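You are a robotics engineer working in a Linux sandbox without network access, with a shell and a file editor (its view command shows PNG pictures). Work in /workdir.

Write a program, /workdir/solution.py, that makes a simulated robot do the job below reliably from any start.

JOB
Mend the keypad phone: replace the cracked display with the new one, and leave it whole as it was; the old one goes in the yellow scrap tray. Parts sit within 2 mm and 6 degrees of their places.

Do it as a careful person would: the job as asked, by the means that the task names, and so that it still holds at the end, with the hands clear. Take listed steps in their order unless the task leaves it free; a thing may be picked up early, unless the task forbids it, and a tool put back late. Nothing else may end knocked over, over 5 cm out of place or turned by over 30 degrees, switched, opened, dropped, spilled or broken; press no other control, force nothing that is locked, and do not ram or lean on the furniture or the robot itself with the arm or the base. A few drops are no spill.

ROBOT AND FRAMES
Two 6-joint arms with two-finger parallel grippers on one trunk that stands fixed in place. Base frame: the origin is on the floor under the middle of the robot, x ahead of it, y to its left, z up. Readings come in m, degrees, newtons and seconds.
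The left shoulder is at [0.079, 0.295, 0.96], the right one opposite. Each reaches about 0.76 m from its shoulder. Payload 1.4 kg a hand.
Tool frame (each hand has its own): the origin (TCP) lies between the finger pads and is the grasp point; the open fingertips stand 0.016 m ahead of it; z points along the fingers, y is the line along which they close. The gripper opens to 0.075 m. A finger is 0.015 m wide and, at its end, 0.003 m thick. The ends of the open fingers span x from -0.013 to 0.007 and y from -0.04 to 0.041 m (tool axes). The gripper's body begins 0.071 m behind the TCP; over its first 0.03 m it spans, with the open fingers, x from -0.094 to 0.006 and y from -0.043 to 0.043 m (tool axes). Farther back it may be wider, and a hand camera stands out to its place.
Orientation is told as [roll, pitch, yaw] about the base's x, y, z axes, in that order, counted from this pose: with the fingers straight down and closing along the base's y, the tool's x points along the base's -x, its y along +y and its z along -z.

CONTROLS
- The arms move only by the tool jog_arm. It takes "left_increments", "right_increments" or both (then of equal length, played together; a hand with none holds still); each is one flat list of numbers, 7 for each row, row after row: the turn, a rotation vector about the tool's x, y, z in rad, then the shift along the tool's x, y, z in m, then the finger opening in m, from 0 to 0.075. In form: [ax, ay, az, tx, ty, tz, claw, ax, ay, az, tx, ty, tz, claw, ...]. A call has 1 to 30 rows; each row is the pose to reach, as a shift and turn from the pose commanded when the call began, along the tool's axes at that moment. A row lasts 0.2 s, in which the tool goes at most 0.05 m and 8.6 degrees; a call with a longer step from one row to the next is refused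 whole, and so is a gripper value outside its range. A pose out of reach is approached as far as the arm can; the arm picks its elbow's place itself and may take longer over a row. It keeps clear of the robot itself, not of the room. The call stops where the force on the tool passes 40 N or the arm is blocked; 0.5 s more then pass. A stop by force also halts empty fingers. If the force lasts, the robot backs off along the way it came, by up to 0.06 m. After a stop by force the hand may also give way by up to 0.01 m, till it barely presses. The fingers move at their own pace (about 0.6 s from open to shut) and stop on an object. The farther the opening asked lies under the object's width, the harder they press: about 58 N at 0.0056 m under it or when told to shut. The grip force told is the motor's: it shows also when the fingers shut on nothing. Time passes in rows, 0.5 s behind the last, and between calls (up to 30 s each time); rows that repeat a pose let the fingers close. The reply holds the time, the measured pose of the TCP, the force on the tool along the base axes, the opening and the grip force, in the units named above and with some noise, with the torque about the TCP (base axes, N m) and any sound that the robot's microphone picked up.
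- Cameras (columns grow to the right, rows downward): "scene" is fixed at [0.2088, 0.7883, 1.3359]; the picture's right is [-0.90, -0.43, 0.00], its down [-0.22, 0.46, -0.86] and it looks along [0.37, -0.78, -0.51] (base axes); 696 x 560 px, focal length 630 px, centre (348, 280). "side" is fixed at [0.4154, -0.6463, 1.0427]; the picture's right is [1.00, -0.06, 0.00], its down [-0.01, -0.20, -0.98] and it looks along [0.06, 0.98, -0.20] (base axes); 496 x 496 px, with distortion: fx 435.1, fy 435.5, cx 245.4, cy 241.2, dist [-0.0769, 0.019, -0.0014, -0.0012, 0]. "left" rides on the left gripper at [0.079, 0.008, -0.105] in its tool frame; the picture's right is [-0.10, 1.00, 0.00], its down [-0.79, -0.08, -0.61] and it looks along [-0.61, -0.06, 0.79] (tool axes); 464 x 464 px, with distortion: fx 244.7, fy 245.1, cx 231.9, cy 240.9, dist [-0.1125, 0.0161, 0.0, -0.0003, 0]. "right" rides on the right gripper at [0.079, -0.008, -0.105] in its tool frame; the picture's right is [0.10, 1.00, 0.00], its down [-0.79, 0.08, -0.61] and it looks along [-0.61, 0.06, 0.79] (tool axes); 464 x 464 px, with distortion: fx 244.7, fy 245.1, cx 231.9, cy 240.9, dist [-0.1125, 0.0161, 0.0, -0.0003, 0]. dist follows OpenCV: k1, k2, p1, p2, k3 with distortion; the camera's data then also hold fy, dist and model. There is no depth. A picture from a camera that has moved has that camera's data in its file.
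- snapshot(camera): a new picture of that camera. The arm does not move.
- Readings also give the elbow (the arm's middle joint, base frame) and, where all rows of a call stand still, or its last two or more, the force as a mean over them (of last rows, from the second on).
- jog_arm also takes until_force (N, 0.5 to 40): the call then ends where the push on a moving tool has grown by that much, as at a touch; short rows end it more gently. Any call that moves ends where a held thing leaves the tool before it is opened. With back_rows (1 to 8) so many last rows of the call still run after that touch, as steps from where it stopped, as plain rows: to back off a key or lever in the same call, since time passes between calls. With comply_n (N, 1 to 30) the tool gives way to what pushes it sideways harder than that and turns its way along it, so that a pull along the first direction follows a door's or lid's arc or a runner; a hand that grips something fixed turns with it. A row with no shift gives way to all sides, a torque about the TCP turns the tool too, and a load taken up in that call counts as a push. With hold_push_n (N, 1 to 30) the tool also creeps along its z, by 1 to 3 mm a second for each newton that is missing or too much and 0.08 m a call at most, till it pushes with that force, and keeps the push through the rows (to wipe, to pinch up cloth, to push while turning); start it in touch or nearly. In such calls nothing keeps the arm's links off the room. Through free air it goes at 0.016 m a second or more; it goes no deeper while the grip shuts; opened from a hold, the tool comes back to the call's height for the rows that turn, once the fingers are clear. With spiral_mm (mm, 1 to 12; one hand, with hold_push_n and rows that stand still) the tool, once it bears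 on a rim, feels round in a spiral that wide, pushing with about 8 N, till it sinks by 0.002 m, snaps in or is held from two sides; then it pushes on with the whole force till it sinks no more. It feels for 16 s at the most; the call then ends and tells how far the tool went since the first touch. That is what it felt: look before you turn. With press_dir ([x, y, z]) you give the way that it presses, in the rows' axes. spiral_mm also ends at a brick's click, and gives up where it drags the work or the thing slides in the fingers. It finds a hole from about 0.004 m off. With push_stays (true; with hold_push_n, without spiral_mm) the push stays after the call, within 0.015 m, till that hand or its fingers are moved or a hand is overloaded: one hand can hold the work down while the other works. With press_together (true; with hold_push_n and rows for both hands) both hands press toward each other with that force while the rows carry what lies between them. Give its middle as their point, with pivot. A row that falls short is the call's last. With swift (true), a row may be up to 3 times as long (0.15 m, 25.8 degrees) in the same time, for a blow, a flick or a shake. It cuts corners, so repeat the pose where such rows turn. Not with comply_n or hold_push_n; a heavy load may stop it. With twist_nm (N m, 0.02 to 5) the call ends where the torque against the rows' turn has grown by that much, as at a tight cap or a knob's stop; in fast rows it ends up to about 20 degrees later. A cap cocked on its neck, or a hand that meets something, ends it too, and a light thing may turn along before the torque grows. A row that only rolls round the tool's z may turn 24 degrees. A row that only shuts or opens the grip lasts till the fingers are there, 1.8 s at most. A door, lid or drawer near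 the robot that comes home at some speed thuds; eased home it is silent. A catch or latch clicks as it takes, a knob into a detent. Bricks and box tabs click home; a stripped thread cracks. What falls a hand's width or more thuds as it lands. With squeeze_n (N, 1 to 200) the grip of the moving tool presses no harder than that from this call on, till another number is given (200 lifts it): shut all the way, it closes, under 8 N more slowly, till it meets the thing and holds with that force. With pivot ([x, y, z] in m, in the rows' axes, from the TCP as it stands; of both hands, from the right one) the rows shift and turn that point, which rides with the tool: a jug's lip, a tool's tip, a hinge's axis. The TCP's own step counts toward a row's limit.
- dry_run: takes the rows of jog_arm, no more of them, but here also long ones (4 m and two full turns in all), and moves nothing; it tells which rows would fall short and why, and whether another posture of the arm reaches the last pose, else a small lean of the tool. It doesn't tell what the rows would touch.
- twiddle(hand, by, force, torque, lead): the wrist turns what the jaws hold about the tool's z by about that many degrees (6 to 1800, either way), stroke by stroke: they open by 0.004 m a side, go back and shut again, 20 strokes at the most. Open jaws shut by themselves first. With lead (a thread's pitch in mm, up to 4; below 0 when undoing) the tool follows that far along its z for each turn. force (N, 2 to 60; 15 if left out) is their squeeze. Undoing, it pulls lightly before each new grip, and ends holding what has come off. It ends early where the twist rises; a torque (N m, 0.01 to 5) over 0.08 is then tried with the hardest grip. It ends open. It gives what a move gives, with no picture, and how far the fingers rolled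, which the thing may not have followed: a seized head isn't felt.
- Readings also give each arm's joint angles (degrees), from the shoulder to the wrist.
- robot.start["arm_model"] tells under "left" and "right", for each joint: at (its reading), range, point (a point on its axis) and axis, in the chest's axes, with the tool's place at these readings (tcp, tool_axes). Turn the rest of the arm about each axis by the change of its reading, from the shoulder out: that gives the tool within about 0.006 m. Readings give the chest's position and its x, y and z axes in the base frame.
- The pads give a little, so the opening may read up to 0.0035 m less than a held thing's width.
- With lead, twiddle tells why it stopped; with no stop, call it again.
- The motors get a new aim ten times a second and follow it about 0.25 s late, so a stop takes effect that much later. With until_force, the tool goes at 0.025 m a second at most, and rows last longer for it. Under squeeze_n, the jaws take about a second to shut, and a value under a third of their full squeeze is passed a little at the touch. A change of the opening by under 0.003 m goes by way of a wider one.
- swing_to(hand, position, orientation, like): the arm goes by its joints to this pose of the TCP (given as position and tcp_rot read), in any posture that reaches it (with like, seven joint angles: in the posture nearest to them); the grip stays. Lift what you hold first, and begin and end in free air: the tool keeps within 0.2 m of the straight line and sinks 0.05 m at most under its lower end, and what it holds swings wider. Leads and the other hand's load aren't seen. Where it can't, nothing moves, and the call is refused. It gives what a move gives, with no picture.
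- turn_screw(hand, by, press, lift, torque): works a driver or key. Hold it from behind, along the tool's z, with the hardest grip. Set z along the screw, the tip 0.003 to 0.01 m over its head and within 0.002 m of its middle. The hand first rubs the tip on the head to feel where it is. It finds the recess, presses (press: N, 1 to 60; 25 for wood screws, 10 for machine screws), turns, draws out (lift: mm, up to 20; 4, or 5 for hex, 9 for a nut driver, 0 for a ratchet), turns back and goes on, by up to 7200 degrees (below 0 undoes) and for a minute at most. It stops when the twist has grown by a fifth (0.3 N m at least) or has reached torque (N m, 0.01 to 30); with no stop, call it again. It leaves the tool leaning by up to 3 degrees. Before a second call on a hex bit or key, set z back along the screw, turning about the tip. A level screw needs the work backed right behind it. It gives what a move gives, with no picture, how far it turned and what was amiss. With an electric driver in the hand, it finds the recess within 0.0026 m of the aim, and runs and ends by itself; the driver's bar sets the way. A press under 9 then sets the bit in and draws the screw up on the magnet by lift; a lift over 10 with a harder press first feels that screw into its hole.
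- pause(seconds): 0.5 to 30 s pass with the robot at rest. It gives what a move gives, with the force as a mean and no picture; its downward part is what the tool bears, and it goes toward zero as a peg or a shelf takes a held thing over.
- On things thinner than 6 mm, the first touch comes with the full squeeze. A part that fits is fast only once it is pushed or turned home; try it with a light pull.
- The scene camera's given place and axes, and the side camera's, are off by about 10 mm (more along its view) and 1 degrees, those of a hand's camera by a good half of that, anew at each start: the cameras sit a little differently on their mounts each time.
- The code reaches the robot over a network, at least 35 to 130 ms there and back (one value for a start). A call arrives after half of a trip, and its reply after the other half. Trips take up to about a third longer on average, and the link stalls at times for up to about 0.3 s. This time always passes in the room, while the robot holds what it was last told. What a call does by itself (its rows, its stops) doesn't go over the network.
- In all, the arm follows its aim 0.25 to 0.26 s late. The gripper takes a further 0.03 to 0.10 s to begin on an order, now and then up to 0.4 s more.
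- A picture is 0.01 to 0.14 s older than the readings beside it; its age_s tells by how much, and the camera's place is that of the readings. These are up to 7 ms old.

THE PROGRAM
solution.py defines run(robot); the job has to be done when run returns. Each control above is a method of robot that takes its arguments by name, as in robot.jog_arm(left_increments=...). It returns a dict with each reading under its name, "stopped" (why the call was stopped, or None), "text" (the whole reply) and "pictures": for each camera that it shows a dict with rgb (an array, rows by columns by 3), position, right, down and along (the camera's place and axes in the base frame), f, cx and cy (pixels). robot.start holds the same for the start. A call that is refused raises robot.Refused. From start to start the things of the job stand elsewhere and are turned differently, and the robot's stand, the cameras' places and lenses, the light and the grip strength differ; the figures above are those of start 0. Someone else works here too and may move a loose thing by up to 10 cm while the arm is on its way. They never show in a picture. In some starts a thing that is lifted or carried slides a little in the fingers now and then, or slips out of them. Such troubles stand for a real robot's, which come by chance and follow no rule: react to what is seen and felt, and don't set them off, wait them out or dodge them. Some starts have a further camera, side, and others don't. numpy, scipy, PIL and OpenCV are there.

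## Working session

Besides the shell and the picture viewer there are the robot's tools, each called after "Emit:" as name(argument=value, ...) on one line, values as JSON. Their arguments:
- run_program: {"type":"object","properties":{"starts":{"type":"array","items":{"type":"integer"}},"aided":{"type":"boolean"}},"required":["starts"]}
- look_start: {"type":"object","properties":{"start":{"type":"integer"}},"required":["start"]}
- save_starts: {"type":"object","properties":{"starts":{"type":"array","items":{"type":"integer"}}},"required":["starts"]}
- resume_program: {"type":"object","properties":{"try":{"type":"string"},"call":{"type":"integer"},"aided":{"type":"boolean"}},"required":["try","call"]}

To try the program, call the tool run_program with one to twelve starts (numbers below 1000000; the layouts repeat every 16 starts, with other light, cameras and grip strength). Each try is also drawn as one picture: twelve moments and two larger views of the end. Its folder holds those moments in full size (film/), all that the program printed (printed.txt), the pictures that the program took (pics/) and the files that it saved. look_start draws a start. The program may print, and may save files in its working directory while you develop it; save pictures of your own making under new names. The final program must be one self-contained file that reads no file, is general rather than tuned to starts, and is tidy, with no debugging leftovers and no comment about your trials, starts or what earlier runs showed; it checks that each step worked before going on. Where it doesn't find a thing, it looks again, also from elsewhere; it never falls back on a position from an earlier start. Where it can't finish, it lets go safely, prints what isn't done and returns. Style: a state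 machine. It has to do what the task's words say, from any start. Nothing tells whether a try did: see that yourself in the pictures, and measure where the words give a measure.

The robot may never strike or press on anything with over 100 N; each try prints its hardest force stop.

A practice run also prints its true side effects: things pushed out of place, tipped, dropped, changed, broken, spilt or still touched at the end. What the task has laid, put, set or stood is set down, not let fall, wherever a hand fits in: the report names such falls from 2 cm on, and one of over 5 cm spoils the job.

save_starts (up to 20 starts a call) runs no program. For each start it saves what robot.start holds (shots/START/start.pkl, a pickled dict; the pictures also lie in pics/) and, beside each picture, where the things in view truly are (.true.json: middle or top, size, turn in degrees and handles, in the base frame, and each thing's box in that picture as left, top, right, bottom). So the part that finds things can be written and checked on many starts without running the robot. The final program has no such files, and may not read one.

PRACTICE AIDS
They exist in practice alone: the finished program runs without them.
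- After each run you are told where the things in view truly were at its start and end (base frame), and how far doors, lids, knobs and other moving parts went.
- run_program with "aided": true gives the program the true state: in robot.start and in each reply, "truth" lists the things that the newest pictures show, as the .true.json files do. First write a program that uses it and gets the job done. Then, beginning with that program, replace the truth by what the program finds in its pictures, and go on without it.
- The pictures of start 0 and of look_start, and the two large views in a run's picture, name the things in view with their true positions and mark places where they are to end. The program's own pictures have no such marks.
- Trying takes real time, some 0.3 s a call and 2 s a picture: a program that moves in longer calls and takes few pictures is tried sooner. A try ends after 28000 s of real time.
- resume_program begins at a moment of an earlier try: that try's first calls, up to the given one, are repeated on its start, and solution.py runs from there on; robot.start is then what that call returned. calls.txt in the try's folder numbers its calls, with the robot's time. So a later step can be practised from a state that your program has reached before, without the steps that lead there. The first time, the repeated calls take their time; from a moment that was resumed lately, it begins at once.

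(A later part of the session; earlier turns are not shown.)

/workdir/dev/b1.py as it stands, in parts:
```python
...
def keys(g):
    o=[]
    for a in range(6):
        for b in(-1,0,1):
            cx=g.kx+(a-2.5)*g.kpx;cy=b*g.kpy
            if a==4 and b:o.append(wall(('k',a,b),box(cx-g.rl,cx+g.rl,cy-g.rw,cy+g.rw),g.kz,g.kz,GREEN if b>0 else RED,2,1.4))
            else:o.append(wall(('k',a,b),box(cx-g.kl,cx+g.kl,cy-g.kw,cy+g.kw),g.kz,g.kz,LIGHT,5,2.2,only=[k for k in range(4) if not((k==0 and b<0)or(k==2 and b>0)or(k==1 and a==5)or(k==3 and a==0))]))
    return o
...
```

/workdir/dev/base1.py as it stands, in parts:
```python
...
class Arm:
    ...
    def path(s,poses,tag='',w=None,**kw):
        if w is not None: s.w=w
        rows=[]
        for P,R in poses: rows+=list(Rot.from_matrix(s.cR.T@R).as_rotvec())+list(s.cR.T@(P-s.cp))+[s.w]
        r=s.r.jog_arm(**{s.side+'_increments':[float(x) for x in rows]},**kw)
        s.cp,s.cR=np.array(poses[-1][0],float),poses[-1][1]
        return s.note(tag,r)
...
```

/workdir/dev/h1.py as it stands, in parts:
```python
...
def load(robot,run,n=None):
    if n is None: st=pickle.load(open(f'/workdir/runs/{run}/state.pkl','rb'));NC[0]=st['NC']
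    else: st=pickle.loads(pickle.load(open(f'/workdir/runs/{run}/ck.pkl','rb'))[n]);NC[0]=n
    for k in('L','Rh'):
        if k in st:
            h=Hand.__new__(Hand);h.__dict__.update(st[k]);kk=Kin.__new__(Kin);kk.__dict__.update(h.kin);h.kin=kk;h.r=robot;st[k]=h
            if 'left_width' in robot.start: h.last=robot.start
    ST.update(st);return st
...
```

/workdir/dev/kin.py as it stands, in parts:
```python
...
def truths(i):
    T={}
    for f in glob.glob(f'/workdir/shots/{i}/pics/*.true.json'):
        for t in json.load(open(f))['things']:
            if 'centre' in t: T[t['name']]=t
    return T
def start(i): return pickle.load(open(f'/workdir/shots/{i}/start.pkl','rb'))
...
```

```bash
cd /workdir; cat dev/kin.py dev/kin_inc.py dev/h1.py dev/mk.sh
```

```text
import numpy as np,pickle,json,glob
from scipy.spatial.transform import Rotation as Rot
from scipy.optimize import least_squares
R0=np.diag([-1.,1,-1])
class Kin:
    def __init__(s,start,side):
        m=start['arm_model'][side];s.idx=[0,1,3,4,5,6]
        s.at=np.array(m['at'])[s.idx];s.rng=np.array(m['range'])[s.idx]
        c=np.array(start['chest position']);A=np.array(start['chest axes']).T
        s.pt=np.array(m['point'])[s.idx]@A.T+c;s.ax=np.array(m['axis'])[s.idx]@A.T
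        s.ax/=np.linalg.norm(s.ax,axis=1)[:,None]
        s.tcp=A@np.array(m['tcp'])+c;s.R=A@np.array(m['tool_axes']).T
    def fk(s,q):
        R=np.eye(3);t=np.zeros(3);ax=[];pt=[]
        for i in range(6):
            ax.append(R@s.ax[i]);pt.append(R@s.pt[i]+t)
            Q=Rot.from_rotvec(s.ax[i]*np.radians(q[i]-s.at[i])).as_matrix()
            t=R@(s.pt[i]-Q@s.pt[i])+t;R=R@Q
        p=R@s.tcp+t;ax=np.array(ax);pt=np.array(pt)
        J=np.vstack([np.cross(ax,p-pt).T,ax.T])
        return p,R@s.R,J
    def ik(s,p,R,q=None):
        q=s.at.copy() if q is None else np.array(q,float)
        for i in range(60):
            pp,RR,J=s.fk(q)
            e=np.r_[p-pp,Rot.from_matrix(R@RR.T).as_rotvec()*0.3]
            if np.linalg.norm(e)<1e-6:break
            J=J*np.array([1,1,1,.3,.3,.3])[:,None]
            d=np.degrees(np.linalg.solve(J.T@J+1e-4*np.eye(6),J.T@e))
            d*=min(1,15/np.abs(d).max())
            q=np.clip(q+d,s.rng[:,0],s.rng[:,1])
        return q,np.linalg.norm(e)
def truths(i):
    T={}
    for f in glob.glob(f'/workdir/shots/{i}/pics/*.true.json'):
        for t in json.load(open(f))['things']:
            if 'centre' in t: T[t['name']]=t
    return T
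def start(i): return pickle.load(open(f'/workdir/shots/{i}/start.pkl','rb'))
if __name__=='__main__':
    for i in range(16):
        st=start(i);T=truths(i);out=f'{i:2d}'
        for side in('left','right'):
            K=Kin(st,side);out+=' | '+side
            for n,yw in(('cracked display',1),('new display',1),('yellow scrap tray',0),('green ribbed mat',1)):
                c=np.array(T[n]['centre']);best=None
                yaw=T[n]['yaw']+90 if yw else np.degrees(np.arctan2(c[1]-K.pt[0][1],c[0]-K.pt[0][0]))
                for tilt in range(0,80,5):
                    R=Rot.from_euler('xyz',[0,-tilt,yaw],degrees=True).as_matrix()@R0
                    p=np.array([c[0],c[1],0.78 if n[0]=='c' else 0.755])-R[:,2]*0.016
                    q,e=K.ik(p,R)
                    if e<1e-4 and q[2]>25: best=(tilt,int(q[2]));break
                out+=f' {n[:4]}:{best}'
        print(out)
class Kin:
    def __init__(s,start,side):
        m=start['arm_model'][side];s.idx=[0,1,3,4,5,6]
        s.at=np.array(m['at'])[s.idx];s.rng=np.array(m['range'])[s.idx]
        c=np.array(start['chest position']);A=np.array(start['chest axes']).T
        s.pt=np.array(m['point'])[s.idx]@A.T+c;s.ax=np.array(m['axis'])[s.idx]@A.T
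        s.ax/=np.linalg.norm(s.ax,axis=1)[:,None]
        s.tcp=A@np.array(m['tcp'])+c;s.R=A@np.array(m['tool_axes']).T
    def fk(s,q):
        R=np.eye(3);t=np.zeros(3);ax=[];pt=[]
        for i in range(6):
            ax.append(R@s.ax[i]);pt.append(R@s.pt[i]+t)
            Q=Rot.from_rotvec(s.ax[i]*np.radians(q[i]-s.at[i])).as_matrix()
            t=R@(s.pt[i]-Q@s.pt[i])+t;R=R@Q
        p=R@s.tcp+t;ax=np.array(ax);pt=np.array(pt)
        J=np.vstack([np.cross(ax,p-pt).T,ax.T])
        return p,R@s.R,J
    def ik(s,p,R,q=None):
        q=s.at.copy() if q is None else np.array(q,float)
        for i in range(60):
            pp,RR,J=s.fk(q)
            e=np.r_[p-pp,Rot.from_matrix(R@RR.T).as_rotvec()*0.3]
            if np.linalg.norm(e)<1e-6:break
            J=J*np.array([1,1,1,.3,.3,.3])[:,None]
            d=np.degrees(np.linalg.solve(J.T@J+1e-4*np.eye(6),J.T@e))
            d*=min(1,15/np.abs(d).max())
            q=np.clip(q+d,s.rng[:,0],s.rng[:,1])
        return q,np.linalg.norm(e)
# dev harness (metres)
R0=np.diag([-1.,1,-1])
def rpy2R(a): return Rot.from_euler('xyz',a,degrees=True).as_matrix()@R0
def say(*a):
    with open('say.txt','a') as f: print(*a,file=f)
LOG=[];NC=[0]
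GAUGE=twist(np.r_[.002,0,-.0017,0,np.radians(-4.86),0])
FP=dict(xa=5.5,za=16,t=2.84,xb=-7.96,xc=-38.95,zc=-22,xd=6,yd=5.71,zd=-14.79,xe=6,ye=13.2,ze=-38)
def fmodel(p,w):
    rows=[];g=type('o',(),p)
    line=np.array([(g.xe,g.ye,g.ze),(g.xd,g.yd,g.zd),(g.xa,g.t,g.za),(g.xa,0,g.za),(g.xb,0,g.za),(g.xc,0,g.zc)],float)
    for sg in(1,-1):
        L=(line+[0,w*500,0])*[1,sg,1]
        for a,b,n in zip(L,L[1:],(12,12,2,6,14)):
            d=(b-a)/np.linalg.norm(b-a)*sg
            for s in (np.linspace(.12,.88,n) if n>2 else(.45,.55)):
                P=(a+(b-a)*s)/1000;rows.append(np.r_[P,P[2],d[:2],DARK,d[2]])
    return np.array(rows)
def fcoarse(a,T,M):
    m=search(a,T,M,2);n=m['n'];P,_=edges(M,T)
    im=gaussian_filter(a.rgb.mean(2),1.2);gy,gx=np.gradient(im);g=np.arange(-.014,.0141,.001)
    D=np.stack(np.meshgrid(g,g,g[::2]),-1).reshape(-1,3)
    uv=np.round(a.proj(app(T,P)[None]+D[:,None])).astype(int).clip(0,463);u,v=uv[...,0],uv[...,1]
    s=np.clip(-gx[v,u]*n[:,0]-gy[v,u]*n[:,1],-5,15).mean(1);k=s.argmax()
    return se3(None,D[k])@T,s[k]
def vicemodel(cover=True):
    x0,x1,w,h,tx,ty,th=-91.5,91.5,44.9,8.9,11.7,66.3,5.2
    o=[wall('p1',[(tx+3,-w),(x1,-w),(x1,w),(tx+3,w)],TOP,h,BLUE,4,3),wall('p2',[(-tx-3,w),(x0,w),(x0,12)],TOP,h,BLUE,4,3),wall('p3',[(x0,-12),(x0,-w),(-tx-3,-w)],TOP,h,BLUE,4,3),
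     wall('t1',[(tx,w+4),(tx,ty),(-tx,ty),(-tx,w+4)],TOP,th,BLUE,3,2),wall('t2',[(-tx,-w-4),(-tx,-ty),(tx,-ty),(tx,-w-4)],TOP,th,BLUE,3,2),
     wall('b1',circle(0,56.8,4.76),7.8,7.8,LIGHT),wall('b2',circle(0,-56.8,4.76),7.8,7.8,LIGHT)]
    if cover:o.append(wall('c',box(-55.5,55.5,-23.73,23.73,7.45),33.2,40.75,RED,4,only=[0,1,2,3,4,5,6,7,8,9,10,12,13,14,15]))
    return np.vstack(o)
BOX=[(-55,55,-23,23,10,41),(-74,-58,-27,27,10,31),(58,74,-27,27,10,31),(-100,-86,-9,9,12,30),(-90,86,-44,44,0,7)]
RIBS=dict(a=(0,-70.3,17.7,13.8),b=(0,5.2,41.5,12.9),c=(0,78.3,42,14.1))
def matmodel():
    return np.vstack([wall('m',box(-95,95,-115,115,4),0,4,GREEN,8,4,only=[3,7,11,15])]+[wall(k,box(x-l,x+l,y-w,y+w),18,18,LIGHT,3,2) for k,(x,y,l,w) in RIBS.items()])
PLAY=np.array([.22,.75,.25,.15,.35,.35])
def at(x,y,z,yaw=0,tilt=0):
    "tool pose with the fingertips' middle at x,y,z (mm)"
    R=rpy2R([0,-tilt,yaw]);return se3(R,np.array([x,y,z])/1000-R[:,2]*.015)
class Hand:
    def __init__(s,robot,side):
        st=robot.start;s.side=side;s.last=st;s.w=.075;s.kin=Kin(st,side);s.cT=s.read();s.s=np.zeros(6);s.dp=np.zeros(3);s.dR=np.eye(3)
        a=Pic(st['pictures'][side]);s.nom=inv(a.T)@s.cT;M=fmodel(FP,.075)
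        T,sc=fcoarse(a,s.nom@GAUGE,M);T,m=fit(a,T,M,Ls=(6,3,2,2),sig=(.01,.01,.01,.01,.01,.01));s.ct=T@inv(GAUGE);say('cal',side,sc,show(inv(s.nom)@s.ct),m['ok'].sum())
        s.r=robot
    def read(s): return se3(rpy2R(s.last[s.side+'_tcp_rot']),s.last[s.side+'_position'])
    def q(s): return np.array(s.last[s.side+'_joint angles'])[s.kin.idx]
    def true(s,T=None):
        T=s.read() if T is None else T
        return se3(s.dR@T[:3,:3],T[:3,3]+s.dp)
    def tip(s,A=np.eye(4)):
        T=inv(A)@s.true();return np.r_[app(T,[0,0,.015])*1000,Rot.from_matrix(T[:3,:3]@R0).as_euler('xyz',degrees=True)]
    def note(s,tag,r,A=np.eye(4)):
        s.last=r;sd=s.side;NC[0]+=1
        say(NC[0],tag,'t',r['time_s'],'tip',s.tip(A).round(1),'lag',((s.read()-s.cT)[:3,3]*1000).round(1),'F',r[sd+'_wrist_force'],'w',r[sd+'_width'],r[sd+'_gripper_force'],r['stopped'] or '',[l for l in r['text'].split('\n') if 'ound' in l or 'hear' in l or 'click' in l])
        LOG.append((tag,r,s.cT.copy()));check();return r
    def send(s,T,n=None,hold=0,tag='',A=np.eye(4),w=None,step=.03,**kw):
        if w is not None:s.w=w
        x=untwist(inv(s.cT)@T)
        if n is None:n=int(min(30-hold,max(1,np.ceil(np.linalg.norm(x[:3])/step),np.ceil(np.linalg.norm(x[3:])/.1))))
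        rows=[]
        for i in list(range(1,n+1))+[n]*hold: rows+=list(x[3:]*i/n)+list(x[:3]*i/n)+[s.w]
        r=s.r.jog_arm(**{s.side+'_increments':[float(v) for v in rows]},**kw);s.cT=T
        return s.note(tag,r,A)
    def go(s,A,G,**kw):
        T=A@G;k=s.kin;p,R=T[:3,3]-s.dp,s.dR.T@T[:3,:3];q0=s.q();Tr=s.read()
        qn,_=k.ik(Tr[:3,3],Tr[:3,:3],q0);qt,e=k.ik(p,R,q0);qc,_=k.ik(s.cT[:3,3],s.cT[:3,:3],q0)
        if e>1e-3: say('UNREACHABLE',e)
        d=qt-qn;sg=np.where(np.abs(d)>.06,np.sign(d),s.s)
        if np.abs(d).max()>8: qc=qt+PLAY*sg
        else: qc=qc+d+PLAY*(sg-s.s)
        s.s=sg;p,R,_=k.fk(qc)
        return s.send(se3(R,p),A=A,**kw)
    def grip(s,w,hold=0,**kw): return s.send(s.cT,n=1,hold=hold,w=w,**kw)
    def snap(s,tag='',cam=None):
        r=s.r.snapshot(camera=cam or s.side);NC[0]+=1
        if cam: return
        a=Pic(r['pictures'][s.side]);a.tool=a.T@s.nom;a.T=s.true(a.tool)@inv(s.ct);LOG.append((tag,dict(T=a.T,tool=a.tool,ct=s.ct,w=s.last[s.side+'_width'],truth=r.get('truth'),n=NC[0])));say(NC[0],'snap',tag)
        return a
    def fix(s,A,M,boxes=(),rough=False,tag='',mask=None):
        a=s.snap(tag);T=inv(a.T)@A;mk=fingermask(a) if mask is None else mask
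        if rough:T,sc=coarse(a,T,M,boxes,mask=mk,rng=.026,st=.002,yaws=(-6,-4,-2,0,2,4,6))
        T,m=fit(a,T,M,boxes,mk,Ls=(8,5,3,2,2) if rough else (4,3,2,2));W=A@inv(T)@s.ct
        s.dp=W[:3,3]-a.tool[:3,3];s.dR=W[:3,:3]@a.tool[:3,:3].T;LOG[-1][1].update(Tca=T,A=A)
        say('  fix',(s.dp*1000).round(1),np.degrees(Rot.from_matrix(s.dR).as_rotvec()).round(1),m['ok'].sum(),m['vis'].sum(),'mad',np.median(np.abs(m['off'][m['ok']])).round(2),'tip',s.tip(A).round(1))
def tpose(t):
    return se3(Rot.from_euler('z',t['yaw']+90,degrees=True).as_matrix(),[t['centre'][0],t['centre'][1],.74])
def truth(r,name):
    for t in r['truth']:
        if t['name']==name and 'centre' in t: return t
ST={};CK={}
def check():
    CK[NC[0]]=pickle.dumps({k:({a:b for a,b in v.__dict__.items() if a not in('r','last')}|{'kin':v.kin.__dict__} if isinstance(v,Hand) else v) for k,v in ST.items()})
def save():
    pickle.dump(LOG,open('log.pkl','wb'));check();pickle.dump(CK,open('ck.pkl','wb'))
def load(robot,run,n=None):
    if n is None: st=pickle.load(open(f'/workdir/runs/{run}/state.pkl','rb'));NC[0]=st['NC']
    else: st=pickle.loads(pickle.load(open(f'/workdir/runs/{run}/ck.pkl','rb'))[n]);NC[0]=n
    for k in('L','Rh'):
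        if k in st:
            h=Hand.__new__(Hand);h.__dict__.update(st[k]);kk=Kin.__new__(Kin);kk.__dict__.update(h.kin);h.kin=kk;h.r=robot;st[k]=h
            if 'left_width' in robot.start: h.last=robot.start
    ST.update(st);return st
def qrows(L,qs,tag,A,w=None,**kw):
    if w is not None:L.w=w
    rows=[]
    for q in qs:
        p,R,_=L.kin.fk(q);T=se3(R,p);x=untwist(inv(L.cT)@T);rows+=list(x[3:])+list(x[:3])+[L.w]
    r=L.r.jog_arm(**{L.side+'_increments':[float(v) for v in rows]},**kw);L.cT=T
    return L.note(tag,r,A)
LAG=np.array([.22,.75,.45,.25,.35,.35])
def creep(L,A,G,speed=5,learn=.7,tag='creep',hold=0,extra=0,**kw):
    T=A@G;k=L.kin;q0=L.q();Tr=L.read();qn,_=k.ik(Tr[:3,3],Tr[:3,:3],q0)
    if not hasattr(L,'bias'):L.bias=np.zeros(6)
    qt,e=k.ik(T[:3,3]-L.dp,L.dR.T@T[:3,:3],q0);d=qt-qn;n=int(np.clip(np.linalg.norm(T[:3,3]-L.dp-Tr[:3,3])*1000/speed/.2,6,22))
    pitch=np.array([0,1,1,1,0,0]);lag=LAG*np.clip(d/.25,-1,1)*pitch;qs=[]
    for i in range(1,n+1):
        u=i/n;dith=(1-pitch)*LAG*(-1)**i*(1.7-1.3*u)*(i<n)
        qs.append(qn+d*(pitch*u+(1-pitch)*min(1,2*u))+lag*min(1,i/2)+L.bias+dith)
    if extra:
        dq=k.ik(T[:3,3]-L.dp-[0,0,extra/1000],L.dR.T@T[:3,:3],q0)[0]-qt;m=int(min(7,np.ceil(extra/1.5)));qs+=[qs[n-1]+dq*(i+1)/m for i in range(m)]
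    qrows(L,qs+qs[-1:]*hold,tag,A,**kw);L.s=np.sign(d)*pitch
    Tr=L.read();err=qt-k.ik(Tr[:3,3],Tr[:3,:3],q0)[0];L.bias+=learn*err*np.where(pitch,1,.3);say('     err',err.round(2),'bias',L.bias.round(2))
def pull(L,A,d=.03,n=12,**kw): L.send(se3(None,[0,0,d])@L.cT,n=n,tag='pull',A=A,**kw)
def take(L,A,x,y,z,w,M,boxes,tilt=0,sq=30,rough=True):
    L.go(A,at(x-6,y,z+36,tilt=tilt),w=w,tag='hover');L.fix(A,M,boxes,rough)
    creep(L,A,at(x-3,y,z+14,tilt=tilt),speed=8);L.fix(A,M,boxes)
    creep(L,A,at(x,y,z,tilt=tilt),learn=0);L.fix(A,M,boxes)
    L.grip(.02,2,squeeze_n=sq,tag='grip',A=A);L.fix(A,M,boxes)
    pull(L,A,.04)
LAG=np.array([.22,.6,.35,.4,.35,.35])
def heard(L): return ' '.join(l[6:] for l in L.last['text'].split('\n') if l.startswith('heard'))
def take(L,A,x,y,z,w,M,boxes,width,tilt=0,sq=30):
    for k in range(3):
        L.go(A,at(x,y,z+34,tilt=tilt),w=w,tag='hover');L.fix(A,M,boxes)
        creep(L,A,at(x,y,z+14,tilt=tilt),speed=10,learn=0);L.fix(A,M,boxes)
        creep(L,A,at(x,y,z,tilt=tilt),learn=0)
        for i in range(3):
            dz=L.tip(A)[2]-z
            if abs(dz)<1.1:break
            L.send(se3(None,[0,0,-dz/1000-(0 if dz>0 else -.005)])@L.cT,n=3,tag='nudge',A=A)
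        L.grip(.02,2,squeeze_n=sq,tag='grip',A=A)
        if abs(L.last['left_width']*1000-width)<2:break
        L.grip(w)
    L.fix(A,M,boxes);G=inv(A)@L.true();pull(L,A,.04);return G
def trial(L,V,G,off,M):
    T=se3(None,np.array(off+(0,))/1000)@G;up=lambda h:se3(None,[0,0,h/1000])@T;g=lambda:(show(inv(G)@inv(V)@L.true())*[-1,1,-1,-1,1,-1]).round(1)
    L.go(V,up(24),tag='hover');creep(L,V,up(5),learn=0,speed=7);L.fix(V,M,BOX);o=['TRIAL',off,'above',g()]
    for d,n in((.008,6),(.007,4),(.008,4)):
        L.send(se3(None,[0,0,-d])@L.cT,n=n,tag='push',A=V);o+=['|',g()[:3],L.last['left_wrist_force'][2],heard(L)]
    L.fix(V,M,BOX);o+=['seen',g()]
    pull(L,V,.055,14);say(*o,'pull:',heard(L),L.last['left_width'])
#!/bin/bash
cd /workdir; (cat dev/vis0.py; tail -n +2 dev/edge0.py; cat dev/kin_inc.py dev/h1.py $1) > solution.py; python3 -c "import solution"
```

```bash
cd /workdir; cat dev/v1.py dev/b1.py
```

```text
import sys;sys.path.insert(0,'dev')
from edge0 import *
def snaps(run):
    L=[e[1] for e in pickle.load(open(f'runs/{run}/log.pkl','rb')) if 'tool' in e[1]]
    fs=[f for f in sorted(glob.glob(f'runs/{run}/pics/*.png')) if f[-8:-4] in('left','ight') and '/000_' not in f][-len(L):]
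    return {e['n']:(Pic(f),e,f) for e,f in zip(L,fs)}
if __name__=='__main__':
    S=snaps('013_start1');ims=[]
    for n,z in((45,.040),(47,.040),(49,.036),(51,.041)):
        a,e,f=S[n];print(f);ims.append(rect(a,e['Tca'],z,(-.065,.065),(-.032,.032),.00016))
    tile(ims,2)
import sys;sys.path.insert(0,'dev')
from v1 import *
YEL=np.array([.5,.5,-1]);GAUGE=twist(np.r_[.002,0,-.0017,0,np.radians(-4.86),0])
def fmask(a,e):
    m=np.zeros((464,464),np.uint8);T=e['ct']@GAUGE
    for sg in(1,-1):
        P=np.array([(6,45,-55),(6,13.2,-38),(6,5.7,-14.8),(5.5,2.84,16),(5.5,0,16),(-7.96,0,16),(-38.95,0,-22),(-70,0,-60)],float);P=(P+[0,e['w']*500,0])*[1,sg,1]/1000
        cv2.fillPoly(m,[a.proj(app(T,P)).round().astype(np.int32)],1)
    m[335:]=1
    return cv2.dilate(m,np.ones((7,7),np.uint8))
p=dict(x0=-91.5,x1=91.5,w=44.9,h=8.9,tx=11.7,ty=66.3,th=5.2,by=56.8,bz=7.8,br=4.76,ox0=-58,ox1=-56,oy=21.5,oz=31,bw=22,bdz=35,
 cl=55.5,cw=23.73,cz0=33.2,cz1=40.75,wx0=13.5,wx1=44.3,wy=16.5,wz=42,kx0=-43.2,kx1=-.5,ky=16.8,cx=0,
 kx=-22,kpx=7,kpy=11,kl=2.9,kw=4.8,kz=43,rl=2.9,rw=4.8,fx0=-50,fx1=50,fw=20,fz0=36,fz1=40,vx0=14,vx1=42.5,vy=15,
 dx0=8,dx1=44,dw=17,dz=39,gx0=14,gx1=42,gw=15,yx1=12.5,yw=9)
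def vice(g):
    return [wall('p1',[(g.tx+3,-g.w),(g.x1,-g.w),(g.x1,g.w),(g.tx+3,g.w)],TOP,g.h,BLUE,4,3),wall('p2',[(-g.tx-3,g.w),(g.x0,g.w),(g.x0,12)],TOP,g.h,BLUE,4,3),wall('p3',[(g.x0,-12),(g.x0,-g.w),(-g.tx-3,-g.w)],TOP,g.h,BLUE,4,3),
     wall('t1',[(g.tx,g.w+4),(g.tx,g.ty),(-g.tx,g.ty),(-g.tx,g.w+4)],TOP,g.th,BLUE,3,2),wall('t2',[(-g.tx,-g.w-4),(-g.tx,-g.ty),(g.tx,-g.ty),(g.tx,-g.w-4)],TOP,g.th,BLUE,3,2),
     wall('b1',circle(0,g.by,g.br),g.bz,g.bz,LIGHT),wall('b2',circle(0,-g.by,g.br),g.bz,g.bz,LIGHT),wall('o',[(g.ox0,g.oy-1),(g.ox0,1-g.oy)],g.oz,g.oz,RED,3,1)]
def keys(g):
    o=[]
    for a in range(6):
        for b in(-1,0,1):
            cx=g.kx+(a-2.5)*g.kpx;cy=b*g.kpy
            if a==4 and b:o.append(wall(('k',a,b),box(cx-g.rl,cx+g.rl,cy-g.rw,cy+g.rw),g.kz,g.kz,GREEN if b>0 else RED,2,1.4))
            else:o.append(wall(('k',a,b),box(cx-g.kl,cx+g.kl,cy-g.kw,cy+g.kw),g.kz,g.kz,LIGHT,5,2.2,only=[k for k in range(4) if not((k==0 and b<0)or(k==2 and b>0)or(k==1 and a==5)or(k==3 and a==0))]))
    return o
def model(p,kind):
    g=type('o',(),p);o=vice(g)
    if kind=='c':o+=keys(g)+[wall('c',box(g.cx-g.cl,g.cx+g.cl,-g.cw,g.cw,7.45),g.cz0,g.cz1,RED,4,only=[0,1,2,3,4,5,6,7,8,9,10,12,13,14,15]),wall('w',box(g.wx0,g.wx1,-g.wy,g.wy)[::-1],g.wz,g.wz,RED,3,2),wall('ko',[(g.kx1,-g.ky),(g.kx0,-g.ky),(g.kx0,g.ky),(g.kx1,g.ky)],g.wz,g.wz,RED,3,2)]
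    if kind=='f':o+=keys(g)+[wall('v',box(g.vx0,g.vx1,-g.vy,g.vy)[::-1],g.fz1,g.fz1,LIGHT,3,2),wall('f',[(6,-g.fw),(g.fx1,-g.fw),(g.fx1,g.fw),(6,g.fw)],g.fz1,g.fz1,LIGHT,3,2),wall('f0',[(g.fx0,11),(g.fx0,-11)],g.fz0,g.fz0,LIGHT,3,1)]
    if kind in'db':o+=[wall('bd1',[(-40,-g.bw),(3,-g.bw)],g.bdz,g.bdz,GREEN,3),wall('bd2',[(3,g.bw),(-40,g.bw)],g.bdz,g.bdz,GREEN,3)]
    if kind=='d':o+=[wall('d',[(g.dx0,-11),(g.dx0,-g.dw),(g.dx1,-g.dw),(g.dx1,g.dw),(g.dx0,g.dw),(g.dx0,11)],g.dz,g.dz,LIGHT,2,1.5),wall('g',box(g.gx0,g.gx1,-g.gw,g.gw),g.dz,g.dz,DARK,2,1.5),wall('y',box(g.dx0,g.yx1,-g.yw,g.yw),g.dz,g.dz,YEL,2,1.2,only=[0,1,2])]
    return np.vstack(o)
BOX=[(-53,53,-21,21,10,34),(-72,-59,-25,25,10,29),(59,72,-25,25,10,29),(-100,-86,-9,9,12,30),(-90,86,-44,44,0,7)]
if __name__=='__main__':
  views=[];kinds=[]
  for run,d in(('012_start1',dict(c=[6,8,10,12])),('016_start1',dict(c=[2,4])),('014_start1',dict(f=[34,36,39,41,43])),('018_start3',dict(c=[2,4,6,8],f=[21,23,25,27,46])),('019_start3',dict(c=[2,4,6],f=[51,53,55],d=[123,125,127,130],b=[132,137,139]))):
    S=snaps(run)
    for k,ns in d.items():
        for n in ns: a,e,f=S[n];views.append([a,e['Tca'],BOX,fmask(a,e)]);kinds.append(k)
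  for a,T in pickle.load(open('/tmp/m3.pkl','rb'))[1][3:10]: views.append([a,T,BOX,fingermask(a)]);kinds.append('c')
  free=[k for k in p if k not in('kpx','kpy','kz','kx','ox1','oy','dz','fz0','fz1','bdz','wz')]
  p,ms=bundle(views,lambda p,i:model(p,kinds[i]),p,free,its=(3,2,2,2))
  pickle.dump(p,open('/tmp/b1.pkl','wb'))
  tile([overlay(views[i][0],[ms[i]],2,(110,0,360,300)) for i in(2,9,22,25,27,30)],3)
```

```bash
cd /workdir; cat dev/e8.py dev/r1.py dev/r2.py dev/mont.py; python3 -c "
import pickle,sys
sys.path.insert(0,'dev')
from kin import *
print(pickle.load(open('/tmp/b1.pkl','rb')))
for i in range(16):
    T=truths(i);s=start(i)
    print(i,list(s['pictures'].keys()),[(n[:9],[int(round(v*1000)) for v in t['centre'][:2]],int(t['yaw'])) for n,t in T.items() if any(k in n for k in('vice','mat','tray','leaf','new d'))])
print(truths(0).keys())
"
```

```text
def run(robot):
    L=Hand(robot,'left');V=tpose(truth(robot.start,'red front cover'));Mt=tpose(truth(robot.start,'green ribbed mat'));ST.update(L=L,V=V,Mt=Mt);VM=vicemodel(False)
    OFF=[(0,0),(1.5,0),(-1.5,0),(0,1.5),(3,0),(0,-3)]
    try:
        L.go(V,at(0,0,110),w=.066,tag='hover');L.fix(V,vicemodel(),BOX,True)
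        G=take(L,V,0,0,36,.064,VM,BOX,47.3);say('TRIAL cover',show(G))
        for o in OFF[:4]:trial(L,V,G,o,VM)
        L.go(V,at(0,0,95),tag='up')
        x,y,_,_=RIBS['c']
        L.go(Mt,at(x-20,y-40,100),tag='mat');L.fix(Mt,matmodel(),(),True)
        L.go(Mt,at(x,y,35),tag='low');creep(L,Mt,at(x,y,13),learn=0,speed=8)
        L.grip(.064,1,tag='open',A=Mt);L.go(Mt,at(x,y,90),tag='up')
        L.go(V,at(0,0,100),tag='hover');L.fix(V,VM,BOX,True)
        G=take(L,V,16,0,36.5,.052,VM,BOX,39.3);say('TRIAL frame',show(G))
        for o in OFF:trial(L,V,G,o,VM)
        L.go(V,at(18,0,95),tag='up');L.snap('held')
        x,y,_,_=RIBS['b']
        L.go(Mt,at(x+22,y,80),tag='mat');L.fix(Mt,matmodel(),(),True)
        L.go(Mt,at(x+22,y,40),tag='low');creep(L,Mt,at(x+22,y,18),learn=0,speed=8);L.snap('down')
        L.grip(.056,1,tag='open',A=Mt);L.snap('open')
        L.go(Mt,at(x+22,y,70),tag='up',w=.075);L.fix(Mt,matmodel())
        L.go(Mt,at(x,y+5,70,yaw=80,tilt=25),tag='side');L.fix(Mt,matmodel(),(),True)
        L.go(Mt,at(x,y,100),tag='up')
        L.go(V,at(0,0,100),tag='hover');L.fix(V,VM,BOX,True)
        G=take(L,V,26,0,36,.044,VM,BOX,33.3,sq=25);say('TRIAL display',show(G));L.fix(V,VM,BOX)
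        L.go(V,at(40,45,62),tag='aside');L.fix(V,VM,BOX)
        L.go(V,at(-10,0,85),tag='up')
        L.go(V,at(0,50,65,yaw=80),tag='side');L.fix(V,VM,BOX,True)
        L.go(V,at(20,0,80),tag='up');L.fix(V,VM,BOX,True)
        for o in OFF:trial(L,V,G,o,VM)
    finally: save()
import sys;sys.path.insert(0,'dev')
from edge0 import *
from kin import truths
def pose(t): return se3(Rot.from_euler('z',t['yaw']+90,degrees=True).as_matrix(),[t['centre'][0],t['centre'][1],.74])
if __name__=='__main__':
  tr=truths(3);print(tr['green ribbed mat'])
  ims=[];views=[]
  for f in (22,24,27):
    pic=Pic(f'runs/009_start3/pics/{f:03d}_left.png');T0=inv(pic.T)@pose(tr['green ribbed mat']);mk=fingermask(pic)
    M=wall('m',box(-95,95,-115,115,5),0,3,GREEN,6)
    T,s=coarse(pic,T0,M,mask=mk,rng=.025,st=.002);T,m=fit(pic,T,M,mask=mk);print(s,show(inv(T0)@T),m['ok'].sum(),m['vis'].sum())
    ims.append(rect(pic,T,.018,(-.1,.1),(-.12,.12),.0004));views.append((pic,T));ims.append(overlay(pic,[m],1.1))
  tile(ims[::2]+ims[1::2],3);pickle.dump(views,open('/tmp/r1.pkl','wb'))
import sys;sys.path.insert(0,'dev')
from r1 import *
p=dict(mx=95,my=115,mz=3,r=4,h=18,ax=-1,ay=-70,al=18,aw=14,bx=-1,by=6,bl=42,bw=13,cx=0,cy=78,cl=42,cw=15)
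def model(p,i=0):
    g=type('o',(),p);o=[wall('m',box(-g.mx,g.mx,-g.my,g.my,g.r),0,g.mz,GREEN,8,4,only=[3,7,11,15])]
    for k in 'abc':
        x,y,l,w=[p[k+s] for s in 'xylw'];o.append(wall(k,box(x-l,x+l,y-w,y+w),g.h,g.h,LIGHT,3,2))
    return np.vstack(o)
views=[[a,b,(),fingermask(a)] for a,b in pickle.load(open('/tmp/r1.pkl','rb'))]
ims=[]
for i in range(16):
    pic=Pic(f'shots/{i}/pics/000_scene.png');t=truths(i)['green ribbed mat'];T0=inv(pic.T)@pose(t);M=model(p)
    T,s=coarse(pic,T0,M,rng=.04,st=.002,yaws=(-2,0,2));T,m=fit(pic,T,M,Ls=(5,3,2,2));print(i,round(s,1),show(inv(T0)@T),m['ok'].sum(),m['vis'].sum())
    ims.append(rect(pic,T,.018,(-.1,.1),(-.12,.12),.0008))
    if m['ok'].sum()>250:views.append([pic,T,(),None])
tile(ims,6)
p,ms=bundle(views,model,p,[k for k in p if k not in('mx','my','r')],its=(3,3,2,2))
import sys,cv2,numpy as np
# usage: mont.py out cols scale [crop x0,y0,x1,y1|-] files...
out,cols,sc,crop=sys.argv[1],int(sys.argv[2]),float(sys.argv[3]),sys.argv[4]
ims=[]
for f in sys.argv[5:]:
    im=cv2.imread(f)
    if crop!='-':
        x0,y0,x1,y1=map(int,crop.split(','));im=im[y0:y1,x0:x1]
    im=cv2.resize(im,None,fx=sc,fy=sc,interpolation=cv2.INTER_CUBIC if sc>=1 else cv2.INTER_AREA)
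    cv2.putText(im,'/'.join(f.split('/')[1:]).replace('/pics','')[-34:],(3,12),0,0.42,(255,0,255),1)
    ims.append(im)
H=max(i.shape[0] for i in ims);W=max(i.shape[1] for i in ims)
rows=(len(ims)+cols-1)//cols
o=np.zeros((H*rows,W*cols,3),np.uint8)
for k,i in enumerate(ims): o[k//cols*H:k//cols*H+i.shape[0],k%cols*W:k%cols*W+i.shape[1]]=i
cv2.imwrite(out,o)
{'x0': np.float64(-92.02222232346249), 'x1': np.float64(91.27140665204917), 'w': np.float64(45.01304704003159), 'h': np.float64(9.246522427751549), 'tx': np.float64(11.625414431199324), 'ty': np.float64(66.74238946601754), 'th': np.float64(5.1475869185813625), 'by': np.float64(57.1420240905893), 'bz': np.float64(8.03427518495835), 'br': np.float64(4.845489701627185), 'ox0': np.float64(-58.32048005634992), 'ox1': -56, 'oy': 21.5, 'oz': np.float64(30.503107420914684), 'bw': np.float64(22.28046950253175), 'bdz': 35, 'cl': np.float64(55.79392080125994), 'cw': np.float64(23.934126393794898), 'cz0': np.float64(33.2929303154735), 'cz1': np.float64(40.8164415592276), 'wx0': np.float64(12.642892206723834), 'wx1': np.float64(43.189568806730925), 'wy': np.float64(16.637492928785324), 'wz': 42, 'kx0': np.float64(-42.98315247599018), 'kx1': np.float64(-0.4714803333409692), 'ky': np.float64(16.68681493450673), 'cx': np.float64(0.21091565035109572), 'kx': -22, 'kpx': 7, 'kpy': 11, 'kl': np.float64(2.8058229184881367), 'kw': np.float64(4.804364582883621), 'kz': 43, 'rl': np.float64(3.176329572670671), 'rw': np.float64(5.134741034186745), 'fx0': np.float64(-49.86919216730201), 'fx1': np.float64(50.70561450724315), 'fw': np.float64(20.326086336978115), 'fz0': 36, 'fz1': 40, 'vx0': np.float64(14.081027790411003), 'vx1': np.float64(42.524508215737704), 'vy': np.float64(15.286367044384235), 'dx0': np.float64(8.25809332233417), 'dx1': np.float64(44.79883765197209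), 'dw': np.float64(17.41289162747479), 'dz': 39, 'gx0': np.float64(14.355875480031331), 'gx1': np.float64(42.25655009371643), 'gw': np.float64(15.12454839345482), 'yx1': np.float64(12.355061770265397), 'yw': np.float64(8.714263203708915)}
0 ['scene', 'right', 'left', 'side'] [('new displ', [448, -20], -63), ('green spa', [448, -20], -63), ('yellow sc', [586, -29], -81), ('green rib', [548, 462], -89)]
1 ['scene', 'right', 'left', 'side'] [('new displ', [380, 77], -109), ('green spa', [380, 77], -109), ('green rib', [435, 454], -104), ('yellow sc', [542, 30], -105)]
2 ['scene', 'right', 'left', 'side'] [('new displ', [263, -47], -112), ('green spa', [263, -47], -112), ('yellow sc', [440, -85], -89), ('green rib', [352, 355], -115), ('keypad ph', [682, 116], -87)]
3 ['scene', 'right', 'left', 'side'] [('new displ', [350, -22], -69), ('green spa', [350, -22], -69), ('green rib', [383, 407], -78), ('yellow sc', [492, -28], -109)]
4 ['scene', 'right', 'left', 'side'] [('new displ', [405, -107], -91), ('green spa', [405, -107], -91), ('green rib', [434, 280], -115), ('yellow sc', [525, -112], -90)]
5 ['scene', 'right', 'left', 'side'] [('new displ', [391, -59], -81), ('green spa', [391, -59], -81), ('green rib', [548, 363], -104), ('yellow sc', [594, -131], -72)]
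6 ['scene', 'right', 'left', 'side'] [('new displ', [379, 60], -56), ('green spa', [379, 60], -56), ('green rib', [408, 418], -67), ('yellow sc', [522, 74], -92)]
7 ['scene', 'right', 'left', 'side'] [('new displ', [377, -47], -90), ('green spa', [377, -47], -90), ('yellow sc', [521, -23], -80), ('green rib', [375, 364], -77)]
8 ['scene', 'right', 'left', 'side'] [('new displ', [319, 59], -64), ('green spa', [319, 59], -64), ('yellow sc', [497, -21], -97), ('green rib', [453, 461], -104), ('keypad ph', [695, 285], -92)]
9 ['scene', 'right', 'left', 'side'] [('new displ', [360, 6], -118), ('green spa', [360, 6], -118), ('green rib', [429, 339], -75), ('yellow sc', [574, -79], -105), ('keypad ph', [735, 256], -91)]
10 ['scene', 'right', 'left', 'side'] [('new displ', [366, -17], -95), ('green spa', [366, -17], -95), ('green rib', [467, 365], -114), ('yellow sc', [548, -28], -89)]
11 ['scene', 'right', 'left', 'side'] [('new displ', [404, -21], -83), ('green spa', [404, -21], -83), ('yellow sc', [551, -5], -77), ('green rib', [475, 381], -115)]
12 ['scene', 'right', 'left', 'side'] [('new displ', [302, 54], -106), ('green spa', [302, 54], -106), ('green rib', [357, 392], -96), ('yellow sc', [497, -31], 106)]
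13 ['scene', 'right', 'left', 'side'] [('new displ', [363, -222], -81), ('green spa', [363, -222], -81), ('green rib', [451, 238], -79), ('yellow sc', [550, -152], -112)]
14 ['scene', 'right', 'left', 'side'] [('new displ', [394, 29], -61), ('green spa', [394, 29], -61), ('green rib', [468, 439], -70), ('yellow sc', [536, 33], -79)]
15 ['scene', 'right', 'left', 'side'] [('new displ', [270, -30], -61), ('green spa', [270, -30], -61), ('green rib', [412, 331], -88), ('yellow sc', [447, -47], -107), ('keypad ph', [649, 16], -85)]
dict_keys(['rubber keypad', 'new display', 'steel display frame', 'red front cover', 'cracked display', 'green spares mat', 'yellow scrap tray', 'green ribbed mat'])
```

View /workdir/start0/pics/000_scene.png

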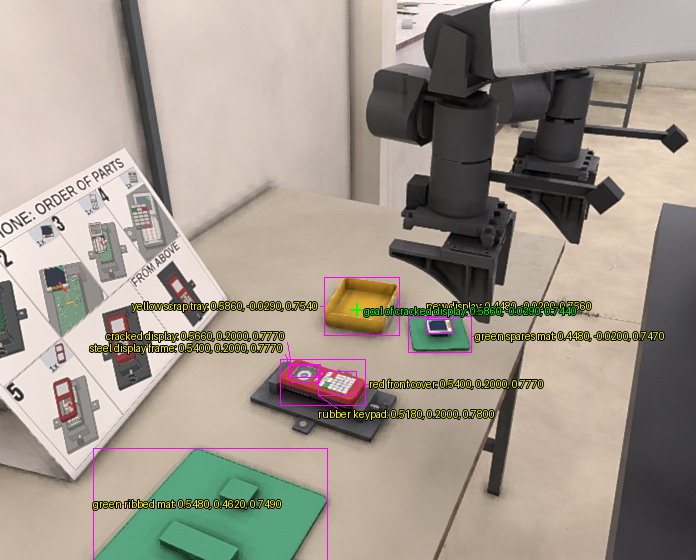

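```bash
cd /workdir; python3 dev/mont.py /tmp/a.png 4 0.62 - $(for i in $(seq 0 15); do echo shots/$i/pics/000_scene.png; done); python3 dev/mont.py /tmp/b.png 4 0.8 - $(for i in $(seq 0 15); do echo shots/$i/pics/000_left.png; done); python3 -c "
import sys
sys.path.insert(0,'dev')
from kin import *
for i in range(16):
    T=truths(i);s=start(i);print(i,T['red front cover']['centre'],T['red front cover']['yaw'],s['left_position'],s['right_position'],np.round(s['chest position'],3), np.round(s['chest axes'][0],3))
"
```

```text
0 [0.54, 0.2, 0.777] -90.0 [0.3226, 0.2242, 0.9917] [0.2695, -0.0355, 0.9698] [0.   0.   0.96] [1. 0. 0.]
1 [0.49, 0.2, 0.777] -90.0 [0.3424, 0.2558, 0.9687] [0.2708, -0.0235, 0.9699] [-0.    0.    0.96] [1. 0. 0.]
2 [0.39, 0.1, 0.777] -90.0 [0.3272, 0.2235, 0.9965] [0.312, -0.1178, 0.9696] [ 0.   -0.    0.96] [1. 0. 0.]
3 [0.44, 0.2, 0.777] -90.0 [0.3079, 0.2483, 0.9691] [0.2721, -0.0122, 0.9694] [0.   0.   0.96] [1. 0. 0.]
4 [0.49, 0.05, 0.777] -90.0 [0.3178, 0.1054, 0.9719] [0.3014, -0.1416, 0.9688] [ 0.   -0.    0.96] [1. 0. 0.]
5 [0.49, 0.1, 0.777] -90.0 [0.3052, 0.1322, 0.9907] [0.2594, -0.0819, 1.0075] [ 0.   -0.    0.96] [1. 0. 0.]
6 [0.44, 0.2, 0.777] -90.0 [0.2951, 0.2629, 1.0152] [0.2719, -0.008, 0.9696] [ 0.   -0.    0.96] [1. 0. 0.]
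7 [0.44, 0.15, 0.777] -90.0 [0.2793, 0.1811, 1.0235] [0.272, -0.0298, 0.9692] [-0.    0.    0.96] [1. 0. 0.]
8 [0.39, 0.2, 0.777] -90.0 [0.2912, 0.2665, 0.969] [0.2728, -0.0214, 0.9692] [0.   0.   0.96] [1. 0. 0.]
9 [0.49, 0.15, 0.777] -90.0 [0.3403, 0.1976, 0.9687] [0.2641, -0.0699, 0.9692] [ 0.   -0.    0.96] [1. 0. 0.]
10 [0.49, 0.15, 0.777] -90.0 [0.3052, 0.2539, 0.9695] [0.2671, -0.0703, 1.0124] [ 0.   -0.    0.96] [1. 0. 0.]
11 [0.49, 0.15, 0.777] -90.0 [0.2896, 0.1634, 1.0242] [0.2706, -0.0259, 0.97] [-0.    0.    0.96] [1. 0. 0.]
12 [0.44, 0.15, 0.777] -90.0 [0.3486, 0.3067, 0.9699] [0.2728, -0.0199, 0.969] [0.   0.   0.96] [1. 0. 0.]
13 [0.44, 0.0, 0.777] -90.0 [0.3195, 0.0994, 0.9694] [0.2965, -0.152, 0.9692] [-0.   -0.    0.96] [1. 0. 0.]
14 [0.49, 0.2, 0.777] -90.0 [0.3179, 0.2321, 0.9688] [0.2707, -0.0214, 0.9698] [0.   0.   0.96] [1. 0. 0.]
15 [0.39, 0.1, 0.777] -90.0 [0.298, 0.1506, 0.9696] [0.2617, -0.0756, 1.0035] [-0.   -0.    0.96] [1. 0. 0.]
```

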